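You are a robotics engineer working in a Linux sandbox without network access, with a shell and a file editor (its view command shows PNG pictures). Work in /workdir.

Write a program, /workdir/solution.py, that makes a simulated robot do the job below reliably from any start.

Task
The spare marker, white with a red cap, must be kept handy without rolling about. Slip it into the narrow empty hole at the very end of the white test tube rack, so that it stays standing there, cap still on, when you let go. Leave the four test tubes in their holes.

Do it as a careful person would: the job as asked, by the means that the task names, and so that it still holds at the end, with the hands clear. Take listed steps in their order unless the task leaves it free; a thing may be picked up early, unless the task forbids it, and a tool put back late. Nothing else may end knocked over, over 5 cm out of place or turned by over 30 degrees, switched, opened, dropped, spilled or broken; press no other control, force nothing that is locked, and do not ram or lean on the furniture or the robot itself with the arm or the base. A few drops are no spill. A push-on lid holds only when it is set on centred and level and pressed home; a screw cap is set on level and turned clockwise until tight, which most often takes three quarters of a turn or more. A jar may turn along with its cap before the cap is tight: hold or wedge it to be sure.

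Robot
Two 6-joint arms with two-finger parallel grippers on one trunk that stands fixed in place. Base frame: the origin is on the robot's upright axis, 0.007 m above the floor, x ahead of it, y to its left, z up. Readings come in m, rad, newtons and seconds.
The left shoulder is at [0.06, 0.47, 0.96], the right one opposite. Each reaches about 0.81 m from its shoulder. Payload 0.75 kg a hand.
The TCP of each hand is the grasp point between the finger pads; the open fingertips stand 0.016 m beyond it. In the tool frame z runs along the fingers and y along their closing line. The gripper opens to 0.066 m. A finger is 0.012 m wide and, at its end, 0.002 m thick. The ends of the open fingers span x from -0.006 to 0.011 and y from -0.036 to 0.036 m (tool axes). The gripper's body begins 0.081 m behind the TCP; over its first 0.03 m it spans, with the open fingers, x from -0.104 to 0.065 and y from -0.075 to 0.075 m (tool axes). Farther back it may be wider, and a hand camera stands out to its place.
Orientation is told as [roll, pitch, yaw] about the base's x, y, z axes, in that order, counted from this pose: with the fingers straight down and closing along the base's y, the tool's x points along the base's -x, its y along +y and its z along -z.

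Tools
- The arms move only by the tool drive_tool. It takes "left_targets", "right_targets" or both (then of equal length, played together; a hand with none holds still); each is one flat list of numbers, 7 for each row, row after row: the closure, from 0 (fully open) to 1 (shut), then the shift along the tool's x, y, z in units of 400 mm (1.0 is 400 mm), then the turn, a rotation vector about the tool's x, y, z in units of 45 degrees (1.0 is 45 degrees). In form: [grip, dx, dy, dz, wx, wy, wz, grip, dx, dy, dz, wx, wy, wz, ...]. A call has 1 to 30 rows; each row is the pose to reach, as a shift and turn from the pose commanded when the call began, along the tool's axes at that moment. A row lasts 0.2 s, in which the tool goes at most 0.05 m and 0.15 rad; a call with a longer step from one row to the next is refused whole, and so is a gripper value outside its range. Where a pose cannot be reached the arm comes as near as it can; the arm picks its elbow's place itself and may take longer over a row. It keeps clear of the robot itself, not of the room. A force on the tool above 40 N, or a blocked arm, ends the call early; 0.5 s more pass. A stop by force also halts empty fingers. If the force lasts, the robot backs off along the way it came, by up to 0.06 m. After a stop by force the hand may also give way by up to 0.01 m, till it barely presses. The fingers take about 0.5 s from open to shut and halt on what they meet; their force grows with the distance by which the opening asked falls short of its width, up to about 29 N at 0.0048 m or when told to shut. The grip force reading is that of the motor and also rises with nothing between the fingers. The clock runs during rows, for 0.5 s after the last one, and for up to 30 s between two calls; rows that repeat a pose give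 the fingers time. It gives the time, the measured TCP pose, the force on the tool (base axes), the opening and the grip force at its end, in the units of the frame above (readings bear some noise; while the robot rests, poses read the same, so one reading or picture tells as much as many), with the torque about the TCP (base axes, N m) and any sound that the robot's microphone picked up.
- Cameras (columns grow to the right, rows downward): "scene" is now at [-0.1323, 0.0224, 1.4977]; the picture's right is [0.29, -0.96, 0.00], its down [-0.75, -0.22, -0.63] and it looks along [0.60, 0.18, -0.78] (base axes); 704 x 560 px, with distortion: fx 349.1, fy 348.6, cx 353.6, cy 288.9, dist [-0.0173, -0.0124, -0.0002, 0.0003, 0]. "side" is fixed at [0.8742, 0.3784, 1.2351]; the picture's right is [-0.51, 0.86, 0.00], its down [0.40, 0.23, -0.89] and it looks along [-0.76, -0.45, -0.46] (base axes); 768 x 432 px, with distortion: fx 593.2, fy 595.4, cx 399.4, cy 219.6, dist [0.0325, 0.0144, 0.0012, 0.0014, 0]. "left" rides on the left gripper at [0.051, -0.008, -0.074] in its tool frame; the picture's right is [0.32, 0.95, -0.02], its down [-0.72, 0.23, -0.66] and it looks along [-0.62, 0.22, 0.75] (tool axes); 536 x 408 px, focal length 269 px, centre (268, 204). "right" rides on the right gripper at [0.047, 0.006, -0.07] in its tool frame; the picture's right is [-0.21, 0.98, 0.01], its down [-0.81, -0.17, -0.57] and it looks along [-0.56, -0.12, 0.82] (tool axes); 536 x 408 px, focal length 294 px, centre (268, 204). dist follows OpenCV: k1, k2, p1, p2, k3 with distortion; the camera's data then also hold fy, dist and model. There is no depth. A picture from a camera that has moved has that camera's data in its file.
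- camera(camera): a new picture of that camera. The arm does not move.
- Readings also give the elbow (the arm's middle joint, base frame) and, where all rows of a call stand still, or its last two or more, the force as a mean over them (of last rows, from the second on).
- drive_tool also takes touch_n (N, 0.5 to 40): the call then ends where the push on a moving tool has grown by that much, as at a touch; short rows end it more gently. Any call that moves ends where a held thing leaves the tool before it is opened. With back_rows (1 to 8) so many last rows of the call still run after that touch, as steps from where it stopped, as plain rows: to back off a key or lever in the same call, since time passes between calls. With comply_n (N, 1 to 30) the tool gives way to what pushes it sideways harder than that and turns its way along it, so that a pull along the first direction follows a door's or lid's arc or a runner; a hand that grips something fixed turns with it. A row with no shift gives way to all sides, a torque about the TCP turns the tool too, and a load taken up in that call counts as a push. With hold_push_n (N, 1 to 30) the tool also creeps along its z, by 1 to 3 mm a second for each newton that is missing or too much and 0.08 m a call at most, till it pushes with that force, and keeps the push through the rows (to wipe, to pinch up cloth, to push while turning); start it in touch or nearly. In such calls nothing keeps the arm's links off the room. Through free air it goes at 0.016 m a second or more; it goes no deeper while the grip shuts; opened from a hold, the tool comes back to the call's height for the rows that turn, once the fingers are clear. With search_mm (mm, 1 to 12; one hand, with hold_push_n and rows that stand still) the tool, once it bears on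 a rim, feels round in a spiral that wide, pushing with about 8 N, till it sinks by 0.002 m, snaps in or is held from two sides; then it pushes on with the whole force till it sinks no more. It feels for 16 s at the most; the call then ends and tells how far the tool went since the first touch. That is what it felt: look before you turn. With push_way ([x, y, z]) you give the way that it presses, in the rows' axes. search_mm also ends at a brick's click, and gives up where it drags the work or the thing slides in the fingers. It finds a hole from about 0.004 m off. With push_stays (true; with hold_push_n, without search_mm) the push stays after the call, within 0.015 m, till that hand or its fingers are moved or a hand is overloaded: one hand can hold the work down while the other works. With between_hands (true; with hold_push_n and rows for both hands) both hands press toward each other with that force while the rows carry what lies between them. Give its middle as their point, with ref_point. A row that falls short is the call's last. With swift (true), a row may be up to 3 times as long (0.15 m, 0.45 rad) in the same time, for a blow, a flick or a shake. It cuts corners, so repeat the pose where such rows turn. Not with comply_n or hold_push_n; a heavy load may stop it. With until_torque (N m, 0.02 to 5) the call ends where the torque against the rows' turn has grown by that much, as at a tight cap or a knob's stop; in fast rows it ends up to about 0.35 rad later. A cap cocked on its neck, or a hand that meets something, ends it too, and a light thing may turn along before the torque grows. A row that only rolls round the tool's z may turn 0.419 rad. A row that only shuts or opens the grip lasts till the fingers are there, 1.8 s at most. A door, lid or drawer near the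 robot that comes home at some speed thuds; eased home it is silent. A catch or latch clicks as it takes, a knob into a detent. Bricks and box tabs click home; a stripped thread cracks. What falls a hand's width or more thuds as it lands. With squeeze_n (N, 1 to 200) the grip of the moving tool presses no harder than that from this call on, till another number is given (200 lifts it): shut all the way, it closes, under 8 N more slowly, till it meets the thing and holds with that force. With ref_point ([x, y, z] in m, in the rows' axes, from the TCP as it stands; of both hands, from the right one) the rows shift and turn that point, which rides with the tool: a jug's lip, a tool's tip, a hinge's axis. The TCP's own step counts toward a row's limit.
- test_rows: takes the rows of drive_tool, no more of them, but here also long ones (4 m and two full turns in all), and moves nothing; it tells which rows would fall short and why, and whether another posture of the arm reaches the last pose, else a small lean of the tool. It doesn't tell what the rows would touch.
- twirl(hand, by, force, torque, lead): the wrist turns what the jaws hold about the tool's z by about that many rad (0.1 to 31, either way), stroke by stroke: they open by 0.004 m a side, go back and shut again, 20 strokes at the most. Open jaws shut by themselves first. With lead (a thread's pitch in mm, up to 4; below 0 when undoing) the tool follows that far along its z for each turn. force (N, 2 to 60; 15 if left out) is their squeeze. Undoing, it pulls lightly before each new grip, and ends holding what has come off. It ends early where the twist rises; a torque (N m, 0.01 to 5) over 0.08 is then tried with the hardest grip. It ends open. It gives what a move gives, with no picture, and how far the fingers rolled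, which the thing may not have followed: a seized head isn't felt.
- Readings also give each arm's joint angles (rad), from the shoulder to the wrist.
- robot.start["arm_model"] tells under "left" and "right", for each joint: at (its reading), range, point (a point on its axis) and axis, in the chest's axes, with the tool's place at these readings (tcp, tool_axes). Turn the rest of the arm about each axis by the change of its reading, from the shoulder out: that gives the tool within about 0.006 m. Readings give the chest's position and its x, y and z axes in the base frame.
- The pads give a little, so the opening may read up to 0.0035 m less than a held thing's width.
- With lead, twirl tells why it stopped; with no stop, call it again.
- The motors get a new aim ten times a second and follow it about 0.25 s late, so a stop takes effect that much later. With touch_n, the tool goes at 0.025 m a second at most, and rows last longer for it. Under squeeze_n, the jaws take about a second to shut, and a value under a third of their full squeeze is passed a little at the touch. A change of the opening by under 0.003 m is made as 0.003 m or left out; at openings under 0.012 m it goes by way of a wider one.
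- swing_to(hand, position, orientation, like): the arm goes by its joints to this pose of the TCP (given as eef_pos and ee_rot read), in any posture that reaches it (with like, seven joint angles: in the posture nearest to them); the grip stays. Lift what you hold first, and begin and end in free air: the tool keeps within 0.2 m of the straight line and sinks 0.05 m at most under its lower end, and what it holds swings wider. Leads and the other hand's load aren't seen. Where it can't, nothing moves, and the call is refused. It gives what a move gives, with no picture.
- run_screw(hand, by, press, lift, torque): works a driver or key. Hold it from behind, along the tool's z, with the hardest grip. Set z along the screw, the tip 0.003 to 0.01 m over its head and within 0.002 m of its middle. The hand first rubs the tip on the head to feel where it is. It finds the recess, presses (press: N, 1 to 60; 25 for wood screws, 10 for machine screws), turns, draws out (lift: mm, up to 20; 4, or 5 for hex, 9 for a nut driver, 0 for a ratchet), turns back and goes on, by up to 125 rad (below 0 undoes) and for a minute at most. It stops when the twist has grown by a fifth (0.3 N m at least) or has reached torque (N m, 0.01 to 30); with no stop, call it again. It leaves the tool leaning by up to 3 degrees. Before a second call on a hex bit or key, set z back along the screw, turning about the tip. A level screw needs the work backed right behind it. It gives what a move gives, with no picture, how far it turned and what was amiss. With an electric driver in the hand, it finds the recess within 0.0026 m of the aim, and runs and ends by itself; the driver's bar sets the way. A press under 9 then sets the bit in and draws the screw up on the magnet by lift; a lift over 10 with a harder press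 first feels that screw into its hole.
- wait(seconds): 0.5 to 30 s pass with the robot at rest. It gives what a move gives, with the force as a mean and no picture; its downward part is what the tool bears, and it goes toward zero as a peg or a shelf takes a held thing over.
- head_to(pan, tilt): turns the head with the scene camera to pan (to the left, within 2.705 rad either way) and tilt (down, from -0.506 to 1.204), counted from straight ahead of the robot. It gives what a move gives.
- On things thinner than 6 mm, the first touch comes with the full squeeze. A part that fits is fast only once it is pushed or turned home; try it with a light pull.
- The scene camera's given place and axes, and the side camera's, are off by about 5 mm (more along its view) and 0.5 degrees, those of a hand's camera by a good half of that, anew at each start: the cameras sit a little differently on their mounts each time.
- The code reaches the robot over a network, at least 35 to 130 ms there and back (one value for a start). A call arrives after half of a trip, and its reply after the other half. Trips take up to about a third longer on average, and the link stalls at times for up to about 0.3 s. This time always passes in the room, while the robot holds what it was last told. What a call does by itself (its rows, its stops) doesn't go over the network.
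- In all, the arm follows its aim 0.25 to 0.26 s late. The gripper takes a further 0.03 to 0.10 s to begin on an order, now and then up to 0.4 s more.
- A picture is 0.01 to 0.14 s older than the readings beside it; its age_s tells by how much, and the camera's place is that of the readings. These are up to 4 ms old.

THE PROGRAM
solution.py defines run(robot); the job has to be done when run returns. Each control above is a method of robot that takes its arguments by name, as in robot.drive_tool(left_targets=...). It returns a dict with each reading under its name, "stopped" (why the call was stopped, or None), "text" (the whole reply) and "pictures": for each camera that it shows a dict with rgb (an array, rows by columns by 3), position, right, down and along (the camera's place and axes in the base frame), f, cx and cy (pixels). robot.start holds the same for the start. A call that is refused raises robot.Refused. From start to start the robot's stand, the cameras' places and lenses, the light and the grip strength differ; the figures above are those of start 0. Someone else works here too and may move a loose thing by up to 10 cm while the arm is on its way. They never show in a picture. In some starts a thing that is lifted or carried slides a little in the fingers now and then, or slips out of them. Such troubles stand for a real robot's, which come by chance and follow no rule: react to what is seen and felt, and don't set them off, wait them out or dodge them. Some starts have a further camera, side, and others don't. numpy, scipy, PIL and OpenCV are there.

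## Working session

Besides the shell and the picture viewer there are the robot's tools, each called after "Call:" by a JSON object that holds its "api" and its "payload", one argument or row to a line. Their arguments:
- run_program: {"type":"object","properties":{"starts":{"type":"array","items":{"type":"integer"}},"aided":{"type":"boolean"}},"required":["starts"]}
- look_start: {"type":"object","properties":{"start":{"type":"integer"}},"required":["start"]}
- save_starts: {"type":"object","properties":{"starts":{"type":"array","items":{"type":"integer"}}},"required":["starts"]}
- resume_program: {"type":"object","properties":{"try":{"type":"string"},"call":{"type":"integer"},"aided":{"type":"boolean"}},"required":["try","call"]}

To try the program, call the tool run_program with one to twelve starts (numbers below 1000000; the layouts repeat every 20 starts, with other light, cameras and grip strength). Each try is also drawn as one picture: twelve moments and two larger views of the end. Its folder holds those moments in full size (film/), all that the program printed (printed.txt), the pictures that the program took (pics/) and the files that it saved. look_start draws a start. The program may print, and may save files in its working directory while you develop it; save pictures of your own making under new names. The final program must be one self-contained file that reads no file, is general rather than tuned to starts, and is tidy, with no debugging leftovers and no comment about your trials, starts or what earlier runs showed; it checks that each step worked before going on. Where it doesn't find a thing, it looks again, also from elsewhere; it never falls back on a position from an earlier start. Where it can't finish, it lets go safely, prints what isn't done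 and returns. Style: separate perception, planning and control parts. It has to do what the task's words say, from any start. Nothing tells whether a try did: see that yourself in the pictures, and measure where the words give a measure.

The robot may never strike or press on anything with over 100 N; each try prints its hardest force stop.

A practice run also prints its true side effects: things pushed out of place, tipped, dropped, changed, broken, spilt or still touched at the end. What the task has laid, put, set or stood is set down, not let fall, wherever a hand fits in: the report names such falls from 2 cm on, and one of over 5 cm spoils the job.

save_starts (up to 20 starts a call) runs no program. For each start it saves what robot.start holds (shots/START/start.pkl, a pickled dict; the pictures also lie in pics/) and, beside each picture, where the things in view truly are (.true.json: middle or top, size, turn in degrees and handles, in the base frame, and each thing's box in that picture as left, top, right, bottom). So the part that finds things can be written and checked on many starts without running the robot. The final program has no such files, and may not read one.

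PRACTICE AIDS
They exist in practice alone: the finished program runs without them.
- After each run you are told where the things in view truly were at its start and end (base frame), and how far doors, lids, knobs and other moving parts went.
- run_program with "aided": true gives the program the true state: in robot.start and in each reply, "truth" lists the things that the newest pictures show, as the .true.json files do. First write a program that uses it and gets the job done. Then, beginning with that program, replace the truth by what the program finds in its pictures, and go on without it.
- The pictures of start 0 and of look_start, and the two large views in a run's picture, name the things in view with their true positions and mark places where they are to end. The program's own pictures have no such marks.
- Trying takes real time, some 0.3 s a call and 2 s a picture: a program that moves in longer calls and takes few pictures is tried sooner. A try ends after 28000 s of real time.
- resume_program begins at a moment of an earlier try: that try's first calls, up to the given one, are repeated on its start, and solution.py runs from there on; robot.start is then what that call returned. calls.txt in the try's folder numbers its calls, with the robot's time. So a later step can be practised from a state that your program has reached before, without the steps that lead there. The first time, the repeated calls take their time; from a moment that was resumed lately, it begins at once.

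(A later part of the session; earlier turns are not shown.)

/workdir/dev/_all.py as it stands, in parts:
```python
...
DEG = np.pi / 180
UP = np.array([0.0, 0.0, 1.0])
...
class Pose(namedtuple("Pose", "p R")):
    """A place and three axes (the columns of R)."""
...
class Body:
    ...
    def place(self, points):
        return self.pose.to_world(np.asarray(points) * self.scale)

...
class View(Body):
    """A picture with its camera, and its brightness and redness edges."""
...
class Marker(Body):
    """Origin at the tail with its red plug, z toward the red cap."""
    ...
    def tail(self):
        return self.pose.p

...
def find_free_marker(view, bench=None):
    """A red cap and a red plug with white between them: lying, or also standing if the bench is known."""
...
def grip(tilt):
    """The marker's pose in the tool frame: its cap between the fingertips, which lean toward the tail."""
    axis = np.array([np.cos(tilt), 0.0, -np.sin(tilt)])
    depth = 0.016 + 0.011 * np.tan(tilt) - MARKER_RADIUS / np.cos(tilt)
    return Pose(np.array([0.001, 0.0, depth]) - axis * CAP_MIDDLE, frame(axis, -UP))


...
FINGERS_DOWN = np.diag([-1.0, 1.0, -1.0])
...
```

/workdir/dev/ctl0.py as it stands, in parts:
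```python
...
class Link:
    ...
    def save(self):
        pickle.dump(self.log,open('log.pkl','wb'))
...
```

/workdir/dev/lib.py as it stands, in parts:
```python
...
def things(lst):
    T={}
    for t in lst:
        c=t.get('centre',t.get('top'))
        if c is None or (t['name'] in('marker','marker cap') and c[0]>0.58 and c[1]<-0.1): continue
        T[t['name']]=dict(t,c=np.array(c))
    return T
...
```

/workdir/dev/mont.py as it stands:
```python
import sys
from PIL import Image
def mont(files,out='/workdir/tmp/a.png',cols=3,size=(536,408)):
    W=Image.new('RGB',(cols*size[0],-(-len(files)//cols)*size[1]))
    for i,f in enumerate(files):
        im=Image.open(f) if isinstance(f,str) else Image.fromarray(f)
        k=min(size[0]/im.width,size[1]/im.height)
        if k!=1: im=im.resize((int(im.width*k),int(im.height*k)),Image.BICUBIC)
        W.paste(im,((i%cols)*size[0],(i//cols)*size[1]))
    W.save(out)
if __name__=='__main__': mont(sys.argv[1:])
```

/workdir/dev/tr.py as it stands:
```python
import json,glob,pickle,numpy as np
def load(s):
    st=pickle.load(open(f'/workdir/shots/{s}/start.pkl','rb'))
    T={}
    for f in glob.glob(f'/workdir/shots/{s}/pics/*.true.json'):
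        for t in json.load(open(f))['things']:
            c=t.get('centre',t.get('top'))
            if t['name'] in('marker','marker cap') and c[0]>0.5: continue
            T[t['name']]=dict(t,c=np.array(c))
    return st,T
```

Call:
{"api": "run_program", "payload": {
  "starts": [300,302,305,306,308,314],
  "aided": true
}}

```text
start 300: the program ran to its end; ended at 516 s after 255 calls; force stops 0; side effects: none; picture: runs/015_start300/film.png
truly, at the start (base frame, m): marker middle [0.376, -0.014, 0.8], turned -91.0 degrees; sixth rack hole top [0.491, 0.123, 0.797], turned -87.0 degrees; test tube middle [0.487, 0.201, 0.872], turned -87.0 degrees; test tube middle [0.488, 0.175, 0.872], turned -87.0 degrees; test tube middle [0.485, 0.227, 0.872], turned -87.0 degrees; test tube middle [0.484, 0.253, 0.872], turned -87.0 degrees; marker cap middle [0.324, -0.013, 0.8], turned -91.0 degrees; test tube rack middle [0.488, 0.188, 0.83], turned -87.0 degrees; conical flask middle [0.63, 0.108, 0.865], turned -116.0 degrees; stirring rod middle [0.567, -0.275, 0.796], turned -87.0 degrees; lab beaker middle [0.646, 0.322, 0.84], turned -24.0 degrees; conical flask middle [0.658, -0.128, 0.865], turned -121.0 degrees; lab beaker middle [0.716, 0.244, 0.84], turned -103.0 degrees; sample bottle middle [0.688, 0.456, 0.872], turned -79.0 degrees; dial middle [0.696, -0.356, 0.84], turned to 0.0 degrees (shut 0.0, open 355.0); conical flask middle [0.744, 0.004, 0.865], turned -117.0 degrees
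truly, at the end (base frame, m): marker middle [0.342, 0.063, 0.8], turned 96.0 degrees; sixth rack hole top [0.491, 0.123, 0.797], turned -87.0 degrees; test tube middle [0.484, 0.253, 0.872], turned -87.0 degrees; test tube middle [0.485, 0.227, 0.872], turned -87.0 degrees; test tube middle [0.487, 0.201, 0.872], turned -87.0 degrees; test tube middle [0.488, 0.175, 0.872], turned -87.0 degrees; test tube rack middle [0.488, 0.188, 0.83], turned -87.0 degrees; marker cap middle [0.29, 0.058, 0.8], turned 96.0 degrees; stirring rod middle [0.567, -0.275, 0.796], turned -87.0 degrees; lab beaker middle [0.646, 0.322, 0.84], turned -24.0 degrees; bottle cap middle [0.688, 0.456, 0.946], turned -79.0 degrees
truly, parts that move: dial turns from 0 (shut) to 355 (open) degrees: 0 at the start, 0 to 0 on the way, 0 at the end; right glassware cupboard door turns from 0 (shut) to 108 (open) degrees: 0 at the start, 0 to 0 on the way, 0 at the end; left glassware cupboard door turns from 0 (shut) to 108 (open) degrees: 0 at the start, 0 to 0 on the way, 0 at the end
mode ('mshift', 0.0, -0.1, 25)
Starting again: the marker is not where it was
Starting again: stopped in row 4 (right hand): the held thing left the tool; the commanded pose is now the measured one
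Starting again: stopped in row 9 (right hand): the held thing left the tool; the commanded pose is now the measured one
Starting again: the fingers did not feel the bench
Starting again: the fingers did not feel the bench
Starting again: the fingers did not feel the bench
Starting again: the fingers did not feel the bench
Starting again: the fingers did not feel the bench
Starting again: the fingers did not feel the bench
Starting again: the fingers did not feel the bench
Starting again: the fingers did not feel the bench
Starting again: the fingers did not feel the bench
Not done: the marker is not seen standing in the end hole; the fingers did not feel the bench

start 302: the program ran to its end; ended at 149 s after 78 calls; force stops 0; side effects: none; picture: runs/015_start302/film.png
truly, at the start (base frame, m): marker middle [0.345, -0.052, 0.806], turned -83.0 degrees; sixth rack hole top [0.428, 0.097, 0.803], turned -91.0 degrees; test tube middle [0.429, 0.149, 0.878], turned -91.0 degrees; test tube middle [0.43, 0.175, 0.878], turned -91.0 degrees; test tube middle [0.431, 0.201, 0.878], turned -91.0 degrees; test tube middle [0.431, 0.227, 0.878], turned -91.0 degrees; test tube rack middle [0.43, 0.162, 0.836], turned -91.0 degrees; marker cap middle [0.293, -0.058, 0.806], turned -83.0 degrees; lab beaker middle [0.556, 0.261, 0.846], turned -138.0 degrees; conical flask middle [0.585, 0.141, 0.871], turned -20.0 degrees; bottle cap middle [0.598, 0.452, 0.952], turned -67.0 degrees; conical flask middle [0.643, -0.04, 0.871], turned -86.0 degrees; stirring rod middle [0.587, -0.199, 0.802], turned -67.0 degrees; sample bottle middle [0.598, 0.452, 0.878], turned -67.0 degrees
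truly, at the end (base frame, m): marker middle [0.432, 0.097, 0.865], turned 100.0 degrees; sixth rack hole top [0.429, 0.097, 0.803], turned -91.0 degrees; test tube middle [0.431, 0.227, 0.878], turned -91.0 degrees; test tube middle [0.431, 0.201, 0.878], turned -91.0 degrees; test tube middle [0.431, 0.175, 0.878], turned -91.0 degrees; test tube middle [0.43, 0.149, 0.878], turned -91.0 degrees; marker cap middle [0.432, 0.097, 0.918], turned 100.0 degrees; test tube rack middle [0.43, 0.162, 0.836], turned -91.0 degrees; lab beaker middle [0.556, 0.261, 0.846], turned -138.0 degrees; sample bottle middle [0.598, 0.452, 0.878], turned -67.0 degrees; sample bottle middle [0.546, 0.547, 0.878], turned -91.0 degrees; conical flask middle [0.585, 0.141, 0.871], turned -20.0 degrees; stirring rod middle [0.587, -0.199, 0.802], turned -67.0 degrees; lab beaker middle [0.675, 0.363, 0.846], turned -40.0 degrees
truly, parts that move: right glassware cupboard door turns from 0 (shut) to 108 (open) degrees: 0 at the start, 0 to 0 on the way, 0 at the end
mode ('mshift', -0.03, 0.08, -30)
Starting again: the marker is not where it was
The marker stands in the end hole of the rack.

start 305: the program ran to its end; ended at 127 s after 72 calls; force stops 0; side effects: none; picture: runs/015_start305/film.png
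truly, at the start (base frame, m): marker middle [0.327, -0.127, 0.805], turned -96.0 degrees; sixth rack hole top [0.477, -0.014, 0.802], turned -79.0 degrees; test tube middle [0.456, 0.088, 0.877], turned -79.0 degrees; test tube middle [0.461, 0.063, 0.877], turned -79.0 degrees; test tube middle [0.451, 0.114, 0.877], turned -79.0 degrees; test tube middle [0.466, 0.037, 0.877], turned -79.0 degrees; test tube rack middle [0.464, 0.05, 0.835], turned -79.0 degrees; conical flask middle [0.575, -0.283, 0.87], turned -143.0 degrees; stirring rod middle [0.508, -0.325, 0.801], turned -74.0 degrees; marker cap middle [0.275, -0.121, 0.805], turned -96.0 degrees; conical flask middle [0.585, -0.068, 0.87], turned -81.0 degrees; lab beaker middle [0.625, 0.17, 0.845], turned -33.0 degrees; dial middle [0.616, -0.496, 0.845], turned to 0.0 degrees (shut 0.0, open 355.0); lab beaker middle [0.676, 0.044, 0.845], turned -49.0 degrees; kitchen timer middle [0.616, -0.496, 0.815], turned -111.0 degrees; marker middle [0.682, -0.39, 0.805], turned 64.0 degrees
truly, at the end (base frame, m): marker middle [0.475, -0.013, 0.864], turned 105.0 degrees; sixth rack hole top [0.476, -0.014, 0.802], turned -79.0 degrees; test tube middle [0.451, 0.114, 0.877], turned -79.0 degrees; test tube middle [0.456, 0.088, 0.877], turned -79.0 degrees; stirring rod middle [0.508, -0.325, 0.801], turned -74.0 degrees; conical flask middle [0.575, -0.283, 0.87], turned -143.0 degrees; test tube middle [0.461, 0.063, 0.877], turned -79.0 degrees; bottle cap middle [0.653, 0.415, 0.951], turned -104.0 degrees; bottle cap middle [0.671, 0.306, 0.951], turned -131.0 degrees; test tube middle [0.466, 0.037, 0.877], turned -79.0 degrees; marker cap middle [0.475, -0.013, 0.916], turned 105.0 degrees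; test tube rack middle [0.464, 0.05, 0.835], turned -79.0 degrees; sample bottle middle [0.653, 0.415, 0.877], turned -104.0 degrees; sample bottle middle [0.671, 0.306, 0.877], turned -131.0 degrees; dial middle [0.616, -0.496, 0.845], turned to 0.0 degrees (shut 0.0, open 355.0); lab beaker middle [0.625, 0.17, 0.845], turned -33.0 degrees
truly, parts that move: dial turns from 0 (shut) to 355 (open) degrees: 0 at the start, 0 to 0 on the way, 0 at the end; right glassware cupboard door turns from 0 (shut) to 108 (open) degrees: 0 at the start, 0 to 0 on the way, 0 at the end
mode ('mshift2', 0.0, 0.04)
The marker stands in the end hole of the rack.

start 306: the program ran to its end; ended at 144 s after 75 calls; force stops 0; side effects: none; picture: runs/015_start306/film.png
truly, at the start (base frame, m): marker middle [0.31, -0.103, 0.817], turned -96.0 degrees; sixth rack hole top [0.422, 0.025, 0.814], turned -103.0 degrees; test tube middle [0.434, 0.076, 0.889], turned -103.0 degrees; test tube middle [0.44, 0.101, 0.889], turned -103.0 degrees; test tube middle [0.445, 0.126, 0.889], turned -103.0 degrees; test tube middle [0.451, 0.152, 0.889], turned -103.0 degrees; test tube rack middle [0.437, 0.088, 0.847], turned -103.0 degrees; lab beaker middle [0.56, 0.127, 0.857], turned -73.0 degrees; marker cap middle [0.258, -0.098, 0.817], turned -96.0 degrees; conical flask middle [0.622, 0.032, 0.882], turned -44.0 degrees; bottle cap middle [0.648, 0.34, 0.963], turned -85.0 degrees; conical flask middle [0.624, -0.245, 0.882], turned -132.0 degrees; stirring rod middle [0.517, -0.368, 0.813], turned -84.0 degrees; conical flask middle [0.641, -0.127, 0.882], turned -59.0 degrees; sample bottle middle [0.648, 0.34, 0.889], turned -85.0 degrees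; lab beaker middle [0.712, 0.163, 0.857], turned -28.0 degrees
truly, at the end (base frame, m): marker middle [0.424, 0.026, 0.876], turned 104.0 degrees; sixth rack hole top [0.422, 0.025, 0.814], turned -103.0 degrees; test tube middle [0.451, 0.152, 0.889], turned -103.0 degrees; test tube middle [0.445, 0.126, 0.889], turned -103.0 degrees; test tube middle [0.44, 0.101, 0.889], turned -103.0 degrees; test tube middle [0.434, 0.076, 0.889], turned -103.0 degrees; stirring rod middle [0.517, -0.368, 0.813], turned -84.0 degrees; marker cap middle [0.424, 0.026, 0.928], turned 104.0 degrees; bottle cap middle [0.648, 0.34, 0.963], turned -85.0 degrees; test tube rack middle [0.437, 0.088, 0.847], turned -103.0 degrees; bottle cap middle [0.636, 0.438, 0.963], turned -104.0 degrees; lab beaker middle [0.56, 0.127, 0.857], turned -73.0 degrees; sample bottle middle [0.648, 0.34, 0.889], turned -85.0 degrees; dial middle [0.598, -0.473, 0.857], turned to 0.0 degrees (shut 0.0, open 355.0); conical flask middle [0.624, -0.245, 0.882], turned -132.0 degrees; sample bottle middle [0.636, 0.438, 0.889], turned -104.0 degrees
truly, parts that move: dial turns from 0 (shut) to 355 (open) degrees: 0 at the start, 0 to 0 on the way, 0 at the end; right glassware cupboard door turns from 0 (shut) to 108 (open) degrees: 0 at the start, 0 to 0 on the way, 0 at the end
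mode ('rshift', 0.0, 0.07)
Starting again: the rack has been moved
The marker stands in the end hole of the rack.

start 308: the program ran to its end; ended at 324 s after 158 calls; force stops 0; side effects: none; picture: runs/015_start308/film.png
truly, at the start (base frame, m): marker middle [0.329, -0.097, 0.817], turned -97.0 degrees; sixth rack hole top [0.466, 0.019, 0.814], turned -92.0 degrees; test tube middle [0.47, 0.123, 0.889], turned -92.0 degrees; test tube middle [0.469, 0.097, 0.889], turned -92.0 degrees; test tube middle [0.471, 0.149, 0.889], turned -92.0 degrees; test tube middle [0.468, 0.071, 0.889], turned -92.0 degrees; test tube rack middle [0.468, 0.084, 0.847], turned -92.0 degrees; marker cap middle [0.277, -0.09, 0.817], turned -97.0 degrees; lab beaker middle [0.622, 0.107, 0.857], turned -114.0 degrees; stirring rod middle [0.517, -0.357, 0.813], turned -88.0 degrees; conical flask middle [0.587, -0.041, 0.882], turned -139.0 degrees; conical flask middle [0.624, -0.252, 0.882], turned -123.0 degrees; conical flask middle [0.648, -0.144, 0.882], turned -82.0 degrees; dial middle [0.609, -0.472, 0.858], turned to 0.0 degrees (shut 0.0, open 355.0); sample bottle middle [0.672, 0.332, 0.889], turned -43.0 degrees; marker middle [0.678, -0.368, 0.817], turned 63.0 degrees
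truly, at the end (base frame, m): marker middle [0.468, 0.02, 0.876], turned 15.0 degrees; sixth rack hole top [0.466, 0.019, 0.814], turned -92.0 degrees; test tube middle [0.471, 0.149, 0.889], turned -92.0 degrees; test tube middle [0.47, 0.123, 0.889], turned -92.0 degrees; test tube middle [0.469, 0.097, 0.889], turned -92.0 degrees; stirring rod middle [0.517, -0.357, 0.813], turned -88.0 degrees; test tube middle [0.468, 0.071, 0.889], turned -92.0 degrees; test tube rack middle [0.468, 0.084, 0.847], turned -92.0 degrees; marker cap middle [0.468, 0.02, 0.929], turned 15.0 degrees; bottle cap middle [0.672, 0.332, 0.963], turned -43.0 degrees; bottle cap middle [0.667, 0.438, 0.963], turned -105.0 degrees; conical flask middle [0.624, -0.252, 0.882], turned -123.0 degrees; dial middle [0.609, -0.472, 0.858], turned to 0.0 degrees (shut 0.0, open 355.0); sample bottle middle [0.672, 0.332, 0.889], turned -43.0 degrees; sample bottle middle [0.667, 0.438, 0.889], turned -105.0 degrees; kitchen timer middle [0.609, -0.472, 0.827], turned -112.0 degrees
truly, parts that move: dial turns from 0 (shut) to 355 (open) degrees: 0 at the start, 0 to 0 on the way, 0 at the end; right glassware cupboard door turns from 0 (shut) to 108 (open) degrees: 0 at the start, 0 to 0 on the way, 0 at the end; left glassware cupboard door turns from 0 (shut) to 108 (open) degrees: 0 at the start, 0 to 0 on the way, 0 at the end; distiller power switch turns from 0 (shut) to 50 (open) degrees: -0 at the start, -0 to -0 on the way, -0 at the end
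mode ('rshift2', 0.02, -0.015)
Starting again: the two views of the marker disagree
Starting again: stopped in row 4 (right hand): the held thing left the tool; the commanded pose is now the measured one
Starting again: stopped in row 4 (right hand): the held thing left the tool; the commanded pose is now the measured one
The marker stands in the end hole of the rack.

start 314: the program ran to its end; ended at 126 s after 72 calls; force stops 0; side effects: none; picture: runs/015_start314/film.png
truly, at the start (base frame, m): marker middle [0.361, -0.062, 0.802], turned -90.0 degrees; sixth rack hole top [0.503, 0.072, 0.799], turned -75.0 degrees; test tube middle [0.476, 0.172, 0.874], turned -75.0 degrees; test tube middle [0.483, 0.147, 0.874], turned -75.0 degrees; test tube middle [0.47, 0.197, 0.874], turned -75.0 degrees; test tube middle [0.49, 0.122, 0.874], turned -75.0 degrees; marker cap middle [0.309, -0.062, 0.802], turned -90.0 degrees; test tube rack middle [0.486, 0.134, 0.832], turned -75.0 degrees; stirring rod middle [0.52, -0.302, 0.798], turned -79.0 degrees; conical flask middle [0.635, -0.196, 0.867], turned -114.0 degrees; conical flask middle [0.724, -0.104, 0.867], turned -125.0 degrees; conical flask middle [0.682, 0.05, 0.867], turned -114.0 degrees; lab beaker middle [0.68, 0.179, 0.842], turned -126.0 degrees; marker middle [0.74, -0.29, 0.802], turned 70.0 degrees; dial middle [0.684, -0.402, 0.842], turned to 0.0 degrees (shut 0.0, open 355.0); kitchen timer middle [0.684, -0.402, 0.812], turned -105.0 degrees
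truly, at the end (base frame, m): marker middle [0.501, 0.075, 0.861], turned 94.0 degrees; sixth rack hole top [0.503, 0.073, 0.799], turned -75.0 degrees; test tube middle [0.47, 0.198, 0.874], turned -75.0 degrees; test tube middle [0.476, 0.173, 0.874], turned -75.0 degrees; test tube middle [0.483, 0.148, 0.874], turned -75.0 degrees; stirring rod middle [0.52, -0.302, 0.798], turned -79.0 degrees; test tube middle [0.49, 0.123, 0.874], turned -75.0 degrees; marker cap middle [0.501, 0.075, 0.913], turned 94.0 degrees; test tube rack middle [0.486, 0.135, 0.832], turned -75.0 degrees; bottle cap middle [0.677, 0.403, 0.948], turned -32.0 degrees; conical flask middle [0.635, -0.196, 0.867], turned -114.0 degrees; sample bottle middle [0.633, 0.508, 0.874], turned -98.0 degrees; dial middle [0.684, -0.402, 0.842], turned to 0.0 degrees (shut 0.0, open 355.0); sample bottle middle [0.677, 0.403, 0.874], turned -32.0 degrees
truly, parts that move: dial turns from 0 (shut) to 355 (open) degrees: 0 at the start, 0 to 0 on the way, 0 at the end; distiller power switch turns from 0 (shut) to 50 (open) degrees: -0 at the start, -0 to -0 on the way, -0 at the end; right glassware cupboard door turns from 0 (shut) to 108 (open) degrees: 0 at the start, 0 to 0 on the way, 0 at the end; left glassware cupboard door turns from 0 (shut) to 108 (open) degrees: 0 at the start, 0 to 0 on the way, 0 at the end
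mode ('mshift2', -0.01, -0.02)
The marker stands in the end hole of the rack.
```

```bash
cd /workdir && cat dev/d.sh; cat runs/015_start300/dbg.txt | cut -c1-200 | head -80; cat dev/lib.py
```

```text
#!/bin/bash
# brief view of dbg files
cd /workdir; for d in "$@"; do echo "== $d"; grep -v "lower False" runs/$d/dbg.txt | sed -E 's/ +/ /g; s/\[ /[/g; s/ \]/]/g; s/ sc [0-9.]+//' | cut -c1-130; done
[7] inspect cl 0.69 [0.3 0.8 0.8 0.8 0.2 0.1]
[7] INJECT pick
[9] rackcheck 0.66 vis 1.00 (array([ 0.2, -0.1, -0. ]), '0.66')
[10] SETBACK the marker is not where it was
[17] inspect cl 0.71 [0.3 0.8 0.8 0.8 0.1 0.1]
[19] rackcheck 0.64 vis 1.00 (array([ 0.2,  0.1, -0.1]), '0.64')
[23] holder right 25 cl 0.80
[28] lower True [-0.8  1.4 21.3] [-3.8  0.3 10.7]
[29]   inhand cap [-0.2 -9.2 15. ] ang 26 d 52.0 f 32.8 t 65.7
[31] STOPPED stopped in row 4 (right hand): the held thing left the tool; the commanded pose is now the measured one
[31]   inhand cap [25.2 -0.  33. ] ang 26 d 52.0 f 20.0 t 69.2
[31] SETBACK stopped in row 4 (right hand): the held thing left the tool; the commanded pose is now the measured one
[32]   inhand cap [-84.9 319.5 281.5] ang 1 d 52.0 f 20.1 t 74.3
[38] inspect cl 0.66 [0.3 0.9 0.8 0.8 0.2 0.1]
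[40] rackcheck 0.65 vis 0.99 (array([ 0.8,  0.3, -0.7]), '0.65')
[44] holder right 25 cl 0.80
[49] lower True [-0.2 -0.1 20.9] [ -7.9 -12.1   7.9]
[50]   inhand cap [  1.2 -10.   15.1] ang 26 d 52.0 f 33.3 t 109.9
[53] STOPPED stopped in row 9 (right hand): the held thing left the tool; the commanded pose is now the measured one
[53]   inhand cap [157.5  38.3  94.7] ang 23 d 52.3 f 17.9 t 114.6
[53] SETBACK stopped in row 9 (right hand): the held thing left the tool; the commanded pose is now the measured one
[54]   inhand cap [ 10.7 385.5 273.8] ang 1 d 52.2 f 17.8 t 118.8
[60] inspect cl 0.71 [0.2 0.9 0.9 0.8 0.2 0.1]
[62] rackcheck 0.00 vis 0.00 None
[66] holder left 17 cl 0.82
[74] lower False [ 0.1  0.4 -4.8] [ 0.  -3.8  5.8]
[74] SETBACK the fingers did not feel the bench
[81] inspect cl 0.70 [0.2 0.8 0.8 0.7 0.1 0.1]
[83] rackcheck 0.00 vis 0.00 None
[87] holder left 17 cl 0.83
[94] lower False [ 0.8 -1.  -2.2] [ 1.7 -5.6  5.1]
[94] SETBACK the fingers did not feel the bench
[101] inspect cl 0.71 [0.2 0.9 0.8 0.8 0.2 0.1]
[103] rackcheck 0.00 vis 0.00 None
[109] holder left 17 cl 0.81
[118] lower False [0.2 0.6 0.2] [ 0.8 -2.4  5.9]
[118] SETBACK the fingers did not feel the bench
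[125] inspect cl 0.70 [0.2 0.9 0.8 0.8 0.2 0.1]
[127] rackcheck 0.00 vis 0.00 None
[131] holder left 17 cl 0.82
[138] lower False [-1.6  1.  -3.3] [ 0.7 -4.7  4.8]
[138] SETBACK the fingers did not feel the bench
[145] inspect cl 0.69 [0.2 0.8 0.8 0.8 0.2 0.1]
[147] rackcheck 0.00 vis 0.00 None
[151] holder left 17 cl 0.82
[160] lower False [-1.2  1.1 -0.8] [-0.6  3.4  4.5]
[160] SETBACK the fingers did not feel the bench
[167] inspect cl 0.70 [0.2 0.9 0.8 0.8 0.2 0.1]
[169] rackcheck 0.00 vis 0.00 None
[173] holder left 17 cl 0.82
[182] lower False [ 1.6 -0.1 -1.1] [-2.3  7.8  6.4]
[182] SETBACK the fingers did not feel the bench
[189] inspect cl 0.71 [0.2 0.8 0.8 0.8 0.2 0.1]
[191] rackcheck 0.00 vis 0.00 None
[195] holder left 17 cl 0.82
[205] lower False [-1.2  0.8 -0.4] [ 1.5 -5.4  5.6]
[205] SETBACK the fingers did not feel the bench
[212] inspect cl 0.70 [0.2 0.8 0.8 0.8 0.2 0.1]
[214] rackcheck 0.00 vis 0.00 None
[218] holder left 17 cl 0.82
[226] lower False [-0.8 -0.7 -2.2] [ 0.9 -5.1  5.1]
[226] SETBACK the fingers did not feel the bench
[233] inspect cl 0.69 [0.2 0.9 0.8 0.8 0.2 0.1]
[235] rackcheck 0.00 vis 0.00 None
[239] holder left 17 cl 0.82
[248] lower False [ 1.7 -2.2 -1.1] [-2.7  3.9  5.1]
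[248] SETBACK the fingers did not feel the bench
[255] inspect cl 0.71 [0.2 0.8 0.8 0.8 0.2 0.1]
import glob,os,sys,pickle,json,time
_src=''.join(open(f).read() for f in sorted(glob.glob('/workdir/src/[0-9]_*.py')))
open('/workdir/dev/_all.py','w').write(_src)
from _all import *
from mont import mont
from tr import load
np.set_printoptions(precision=2,suppress=True,linewidth=200)
def true_rack(T):
    t=T['test tube rack']; return Rack(Pose(t['c']+UP*0.0378,frame(UP,heading(t['yaw']*DEG))))
def true_marker(T):
    a=unit(T['marker cap']['c']-T['marker']['c']); return Marker(Pose(T['marker']['c']-a*0.0625,frame(a,UP if abs(a[2])<.7 else [1,0,0])))
def things(lst):
    T={}
    for t in lst:
        c=t.get('centre',t.get('top'))
        if c is None or (t['name'] in('marker','marker cap') and c[0]>0.58 and c[1]<-0.1): continue
        T[t['name']]=dict(t,c=np.array(c))
    return T
def draw(view,bodies,k=3,pad=15,flip=False,gain=150):
    px=np.vstack([Trace(view,b).pixels() for b in bodies])
    lo=np.clip(px.min(0)-pad,0,view.size-30).astype(int); hi=np.clip(px.max(0)+pad,lo+30,view.size).astype(int)
    im=np.clip(view.rgb[lo[1]:hi[1],lo[0]:hi[0]]*gain,0,255).astype(np.uint8)
    k=max(1,int(620/max(im.shape[:2])))
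    im=cv2.resize(im,None,fx=k,fy=k,interpolation=cv2.INTER_CUBIC)
    for b in bodies:
        t=Trace(view,b)
        for p,s in zip(t.pixels(),t.support()):
            q=np.clip((p-lo+0.5)*k-0.5,-1e4,1e4)
            cv2.circle(im,(int(round(q[0])),int(round(q[1]))),1,(0,255,0) if s>0.3 else (0,80,255),-1)
    return im[::-1,::-1].copy() if flip else im
```

View /workdir/runs/015_start300/film.png

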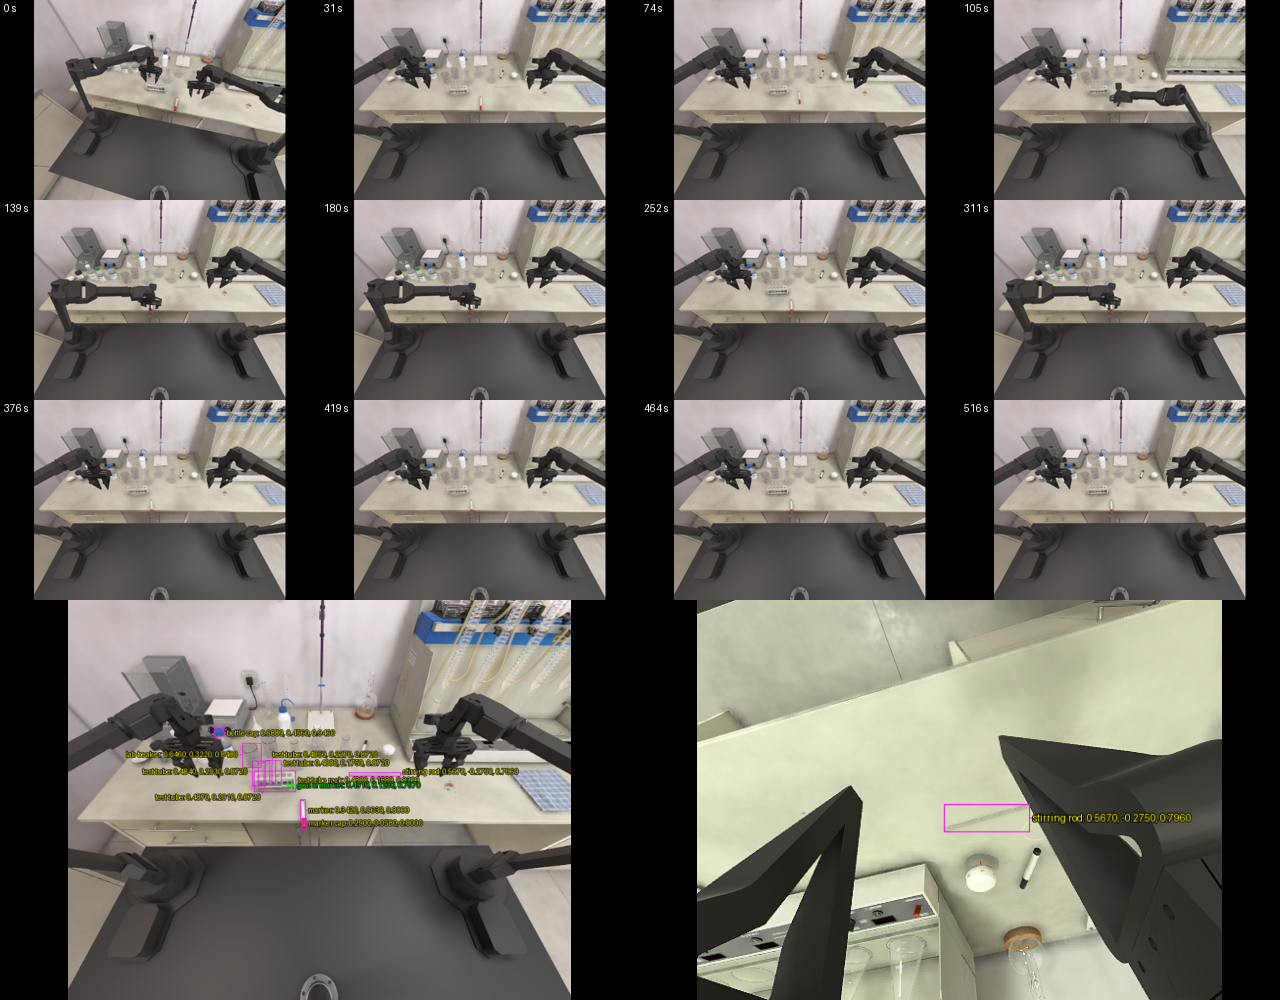

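```bash
cd /workdir/dev && cat > t20.py <<'E'
from lib import *
L=pickle.load(open('/workdir/runs/015_start300/log.pkl','rb'))
def P(o,a): return Pose(np.array(o[a+'_eef_pos']),Rotation.from_euler("xyz",o[a+'_ee_rot']).as_matrix()@FINGERS_DOWN)
for i in list(range(49,55)):
    n,k,o=L[i]; T=things(o.get('truth') or []); p=P(o,'right') if 'right_eef_pos' in o else None
    if p: m=Marker(p@grip(25*DEG)); print(i,n,o['time_s'],p.p*1e3,'tail',m.tail*1e3,m.axis,T.get('marker',{}).get('c'))
for i in range(62,76):
    n,k,o=L[i]; T=things(o.get('truth') or [])
    if 'left_eef_pos' in o: print(i,n,P(o,'left').p*1e3,o['left_wrist_force'],T.get('marker cap',{}).get('c',0)*1e3,list(o.get('pictures',{})))
ims=[L[i][2]['pictures']['left']['rgb'] for i in(63,66,70,74) if 'left' in L[i][2].get('pictures',{})]
from PIL import Image
Image.fromarray(np.vstack([np.hstack(ims[:2]),np.hstack(ims[-2:])])).save('/workdir/tmp/a.png')
E
python3 t20.py
```

```text
49 drive_tool 108.5 [381.2   4.  814.5] tail [500.05   8.16 805.32] [-1.   -0.03 -0.02] [ 0.44 -0.    0.8 ]
50 drive_tool 109.9 [381.    4.8 814.1] tail [499.82   9.2  804.68] [-1.   -0.04 -0.02] [ 0.44 -0.    0.8 ]
51 drive_tool 111.3 [380.8   2.9 833.9] tail [499.57   6.52 823.53] [-1.   -0.03 -0.01] [ 0.44 -0.01  0.82]
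52 drive_tool 112.2 [401.1   5.4 840. ] tail [519.92   9.33 830.35] [-1.   -0.03 -0.02] [ 0.46 -0.    0.82]
53 drive_tool 114.6 [398.7   7.5 944.8] tail [516.78   7.82 927.96] [-1.    0.    0.04] [0.34 0.06 0.8 ]
54 drive_tool 118.8 [ 300.3 -327.4 1074. ] tail [ 404.09 -325.95 1015.25] [-0.91 -0.01  0.4 ] [0.34 0.06 0.8 ]
64 drive_tool [271.9  51.7 891.6] [0.1, 1.9, 4.0] [290.  58. 800.] []
65 drive_tool [291.9  45.6 829.6] [-5.3, 14.7, 1.9] [290.  58. 800.] []
67 drive_tool [287.4  42.4 816.9] [0.7, -4.7, 5.4] [290.  58. 800.] []
68 drive_tool [286.4  43.6 813.4] [1.1, -5.0, 5.2] [290.  58. 800.] []
69 drive_tool [286.   45.1 810.1] [0.4, -3.7, 6.0] [290.  58. 800.] []
70 drive_tool [284.5  48.2 803.5] [1.4, -4.1, 5.3] [290.  58. 800.] []
71 drive_tool [285.8  44.3 799.2] [-6.3, 15.2, 3.5] [290.  58. 800.] []
72 drive_tool [288.4  42.7 795.7] [0.1, -3.4, 5.5] [290.  58. 800.] []
73 drive_tool [287.7  44.6 792.8] [2.0, -5.9, 4.6] [290.  58. 800.] []
74 drive_tool [286.6  46.3 786.2] [0.0, -3.8, 5.8] [290.  58. 800.] []
75 drive_tool [ 303.2  324.3 1066.3] [11.6, -7.9, 4.0] [290.  58. 800.] []
```

View /workdir/tmp/a.png

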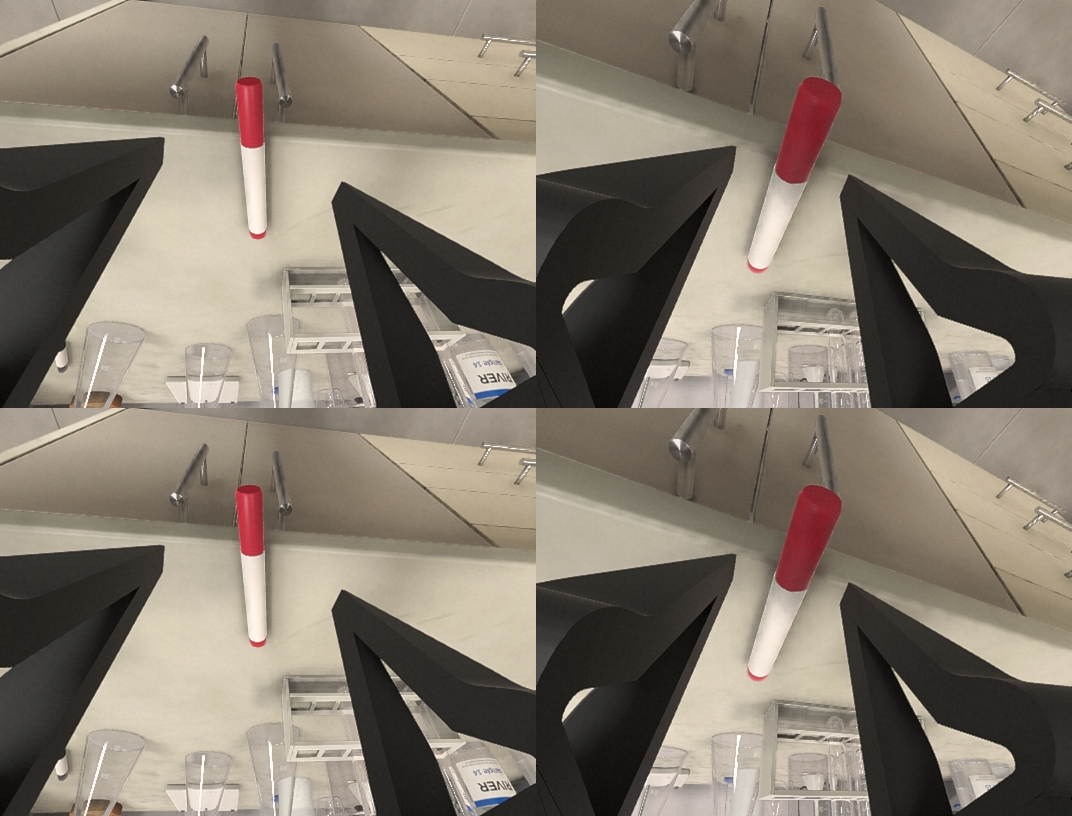

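```bash
cd /workdir/dev && cat > t21.py <<'E'
from lib import *
def P(o,a): return Pose(np.array(o[a+'_eef_pos']),Rotation.from_euler("xyz",o[a+'_ee_rot']).as_matrix()@FINGERS_DOWN)
for d in sorted(glob.glob('/workdir/runs/%s_start*'%(sys.argv[1] if len(sys.argv)>1 else '0*'))):
    if not os.path.exists(d+'/log.pkl'): continue
    if 'left the' not in open(d+'/printed.txt').read(): continue
    L=pickle.load(open(d+'/log.pkl','rb'))
    for i,(n,k,o) in enumerate(L):
        if o.get('stopped') and 'left the tool' in o['stopped']:
            a='left' if 'left_targets' in k else 'right'
            m=Marker(P(o,a)@grip(25*DEG))
            first=next(find_free_marker(View(e[2]['pictures']['scene'])) for e in L[1:] if 'scene' in e[2].get('pictures',{}))
            nxt=next((find_free_marker(View(e[2]['pictures']['scene']),first.bench) for e in L[i:] if 'scene' in e[2].get('pictures',{})),None)
            c=m.place(UP*.067)
            print(d.split('/')[-1],a,'tail h %.0f'%((m.tail[2]-first.bench)*1e3),'axis',m.axis,'moved',nxt and np.round((nxt.place(UP*.067)-c)[:2]*1e3),'mid from first cap x',nxt and round((nxt.place(UP*.067)-first.place(UP*.114))[0]*1e3))
E
python3 t21.py; python3 - <<'E'
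import pickle,numpy as np
s=pickle.load(open('/workdir/shots/0/start.pkl','rb'))
print(np.round(np.degrees(s['arm_model']['right']['range'])))
E
cat /workdir/dev/t4.py; cat /workdir/dev/tr.py
```

```text
006_start0 right tail h 34 axis [-1.    0.02  0.  ] moved None mid from first cap x None
007_start5 right tail h 80 axis [-0.99  0.14  0.04] moved [-10. -12.] mid from first cap x 37
009_start11 left tail h 91 axis [-1.    0.03 -0.01] moved [-13.  -6.] mid from first cap x 33
011_start202 left tail h 129 axis [-0.99  0.11 -0.04] moved None mid from first cap x None
012_start204 left tail h 22 axis [-0.99 -0.13  0.07] moved [-30.  -8.] mid from first cap x 101
012_start204 left tail h 16 axis [-1.   -0.04  0.07] moved [ -9. -15.] mid from first cap x 39
012_start204 left tail h 150 axis [-0.84  0.54 -0.01] moved [-58.  25.] mid from first cap x 98
012_start204 left tail h 18 axis [-0.99 -0.16  0.06] moved [-18. -14.] mid from first cap x 98
012_start207 left tail h 32 axis [-1.   -0.04  0.04] moved [ 9. -4.] mid from first cap x 45
012_start209 right tail h 30 axis [-1.   -0.04  0.01] moved [-20.  14.] mid from first cap x 87
012_start209 right tail h 147 axis [-1.  0. -0.] moved [-81.  -2.] mid from first cap x 25
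014_start400 left tail h 28 axis [-1.   -0.02 -0.04] moved [-69.   4.] mid from first cap x 83
014_start403 right tail h 26 axis [-1.   -0.02  0.01] moved [-10.  -7.] mid from first cap x 131
014_start406 right tail h 40 axis [-1.    0.01 -0.03] moved [-11. -10.] mid from first cap x 113
015_start300 right tail h 33 axis [-1.    0.02 -0.01] moved [-33.   6.] mid from first cap x 99
015_start300 right tail h 130 axis [-1.    0.    0.04] moved [-125.   55.] mid from first cap x 10
015_start308 right tail h 120 axis [-0.99  0.12 -0.05] moved [ -3. -16.] mid from first cap x 43
015_start308 right tail h 57 axis [-0.99  0.14 -0.04] moved [ 0. -3.] mid from first cap x 42
[[-175.  175.]
 [-104.   70.]
 [   0.    0.]
 [   2.  178.]
 [-175.  175.]
 [-105.  126.]
 [-175.  175.]]
from lib import *
class Rb: pass
for s in range(20):
    st,T=load(s); rb=Rb(); rb.start=st; J=Job(rb); J.rack=rack=true_rack(T); m=true_marker(T); line=f'{s:2d} n{azimuth(rack.pose.R[:,1])/DEG:4.0f}'; t=time.time()
    for h,w in itertools.permutations(J.arms):
        h.failures=0; w.failures=1000
        r=plan_roles(J.arms,m,rack)
        if r.holder is not h: line+=' | none'; continue
        held=grip(r.tilt); a=plan_approach(h,w,held,rack)
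        line+=f' | {h.name} {r.cost:.1f} tilt {r.tilt/DEG:.0f}'
        if a.viewpoints:
            line+=f' az {a.azimuth/DEG:.0f} str {h.kinematics.stretch(upright_pose(held,rack.hole+UP*.03,a.azimuth)):.2f} v '+' '.join(f'{azimuth(rack.hole-(v@w.camera).p)/DEG:.0f}/{np.linalg.norm(rack.hole-(v@w.camera).p):.2f}' for v in a.viewpoints)
    print(line,f'{(time.time()-t)/2:.1f}s')

import json,glob,pickle,numpy as np
def load(s):
    st=pickle.load(open(f'/workdir/shots/{s}/start.pkl','rb'))
    T={}
    for f in glob.glob(f'/workdir/shots/{s}/pics/*.true.json'):
        for t in json.load(open(f))['things']:
            c=t.get('centre',t.get('top'))
            if t['name'] in('marker','marker cap') and c[0]>0.5: continue
            T[t['name']]=dict(t,c=np.array(c))
    return st,T
```

```bash
cd /workdir && for d in runs/0{07,09,10,11,12,13,15}_*; do echo -n "$(basename $d) "; grep -E "holder|inhand|STOPPED" $d/dbg.txt | python3 -c "
import sys,re
out=[]
for l in sys.stdin:
    if 'holder' in l: out.append('|'+l.split()[2][0]+l.split()[3]+':')
    elif 'STOPPED' in l: out.append('X')
    else:
        m=re.search(r'ang (-?\d+) d \S+ f (\S+)',l)
        if m and float(m[2])>22 and (not out or out[-1]!=m[1]): out.append(m[1])
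print(' '.join(out))"; done; cat runs/015_start308/dbg.txt | cut -c1-150 | sed -n 5,16p
```

```text
007_start0 007_start2 007_start3 007_start4 
007_start5 007_start6 007_start7 007_start8 009_start0 |l25: 28 25 26
009_start11 |l25: 26 X 26 1 |l25: 26
009_start13 |l25: 25
009_start18 
009_start4 |l25: 22 26 27 26
009_start9 |r25: 25
010_start110 |r25: 24
010_start112 |r25: 29 28 29
010_start114 |r25: 22 23 22
010_start115 |r25: 23 24
010_start116 |r25: 24 25
010_start117 |r25: 26 27
010_start119 |l25: 26 25 26 25
010_start18 |l25: 30 21 22
011_start202 |r25: 28 27 |l25: 27 X
011_start206 |r25: 28 27 28 91 |r25: 25
011_start208 |r25: 29 28 27 90
011_start210 |r25: |r25: 24
011_start213 |l25: 26 27 25 94 91
011_start215 |r25: 23
012_start200 |l25: 28 |l25: 24 28 |l25: 23 28 |r25: 25
012_start201 |l25: 40 33 34 40 33 34 29 25 |l25: 23 29 23 |r17: 22 21 19
012_start202 |r25: 28 23 |r25: 27 26
012_start204 |l25: 22 X |l25: 21 25 27 21 |l25: X |l25: 21 25 27 22 |l25: 21 X |l25: 21 X |l25: 22 25 28 22 |l25: 26 28 22
012_start207 |l25: 23 X 0 |l25: 23 |l25: 28
012_start208 |r25: 28 29 25 91 |r25: |r25: 22 23 24 28 |r25: 29 28
012_start209 |r25: 25 X |r25: 25 X |r25: 25
012_start212 |r25: 28 29 31 26 |l25: 29 21
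012_start213 |l25: 26 -64 -72 179 |l25: 26
012_start214 |r25: 6 7 8
013_start200 |l25: 28 24 25
013_start201 |l25: 22 23 29 30 29
013_start203 |l25: 25
013_start204 |l25: 22 25 28 27
013_start218 |l25: 30 21
013_start304 |l25: 22 26 29 28 27 26
013_start313 |l25: 26
013_start319 |l25: 25 26
015_start300 |r25: 26 X |r25: 26 X |l17: |l17: |l17: |l17: |l17: |l17: |l17: |l17: |l17:
015_start302 |r25: 27
015_start305 |r25: 24
015_start306 |r25: 28
015_start308 |r25: 28 29 27 |r25: X 28 0 |r25: 28 X |r25: 28 27
015_start314 |r25: 22 23 21 22
[22]   inhand cap [ 6.3 -6.6 13. ] ang 28 d 52.3 f 30.0 t 44.5
[24] INJECT insert
[25]   inhand cap [7.  9.9 1.4] ang 29 d 52.0 f 30.1 t 54.3
[27] rackcheck -0.15 vis 1.00 (array([-19.8,  15. ,  -0.3]), '0.76')
[30] acquire [50.8 24.1 47.1] [4.  1.7] sc 1.000 cl 0.55 0.96 ERR [-25.9   3.    1.4] [0.8 1.7]
[32] track [ 0.8 -4.4 18.4] [-0.9  0.3] sc 1.000 cl 0.54 0.97 ERR [-24.2   2.    0.9] [0.2 0.3]
[34] SETBACK the two views of the marker disagree
[36]   inhand cap [ 6.6 -4.4 13.8] ang 27 d 52.5 f 29.9 t 91.8
[46] lower True [ 0.3  1.3 61. ] [-0.6 -1.1 10.8]
[55] inspect cl 0.74 [0.6 0.8 0.8 0.8 0.2 0.1]
[57] rackcheck 0.72 vis 0.78 (array([ 0.1, -0.1,  0.2]), '0.73')
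[61] holder right 25 cl 0.79Traceback (most recent call last):
  File "<string>", line 5, in <module>
    if 'holder' in l: out.append('|'+l.split()[2][0]+l.split()[3]+':')
                                                     ~~~~~~~~~^^^
IndexError: list index out of range
Traceback (most recent call last):
  File "<string>", line 5, in <module>
    if 'holder' in l: out.append('|'+l.split()[2][0]+l.split()[3]+':')
                                                     ~~~~~~~~~^^^
IndexError: list index out of range
Traceback (most recent call last):
  File "<string>", line 5, in <module>
    if 'holder' in l: out.append('|'+l.split()[2][0]+l.split()[3]+':')
                                                     ~~~~~~~~~^^^
IndexError: list index out of range
Traceback (most recent call last):
  File "<string>", line 5, in <module>
    if 'holder' in l: out.append('|'+l.split()[2][0]+l.split()[3]+':')
                                                     ~~~~~~~~~^^^
IndexError: list index out of range
Traceback (most recent call last):
  File "<string>", line 5, in <module>
    if 'holder' in l: out.append('|'+l.split()[2][0]+l.split()[3]+':')
                                                     ~~~~~~~~~^^^
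IndexError: list index out of range
Traceback (most recent call last):
  File "<string>", line 5, in <module>
    if 'holder' in l: out.append('|'+l.split()[2][0]+l.split()[3]+':')
                                                     ~~~~~~~~~^^^
IndexError: list index out of range
Traceback (most recent call last):
  File "<string>", line 5, in <module>
    if 'holder' in l: out.append('|'+l.split()[2][0]+l.split()[3]+':')
                                                     ~~~~~~~~~^^^
IndexError: list index out of range
```

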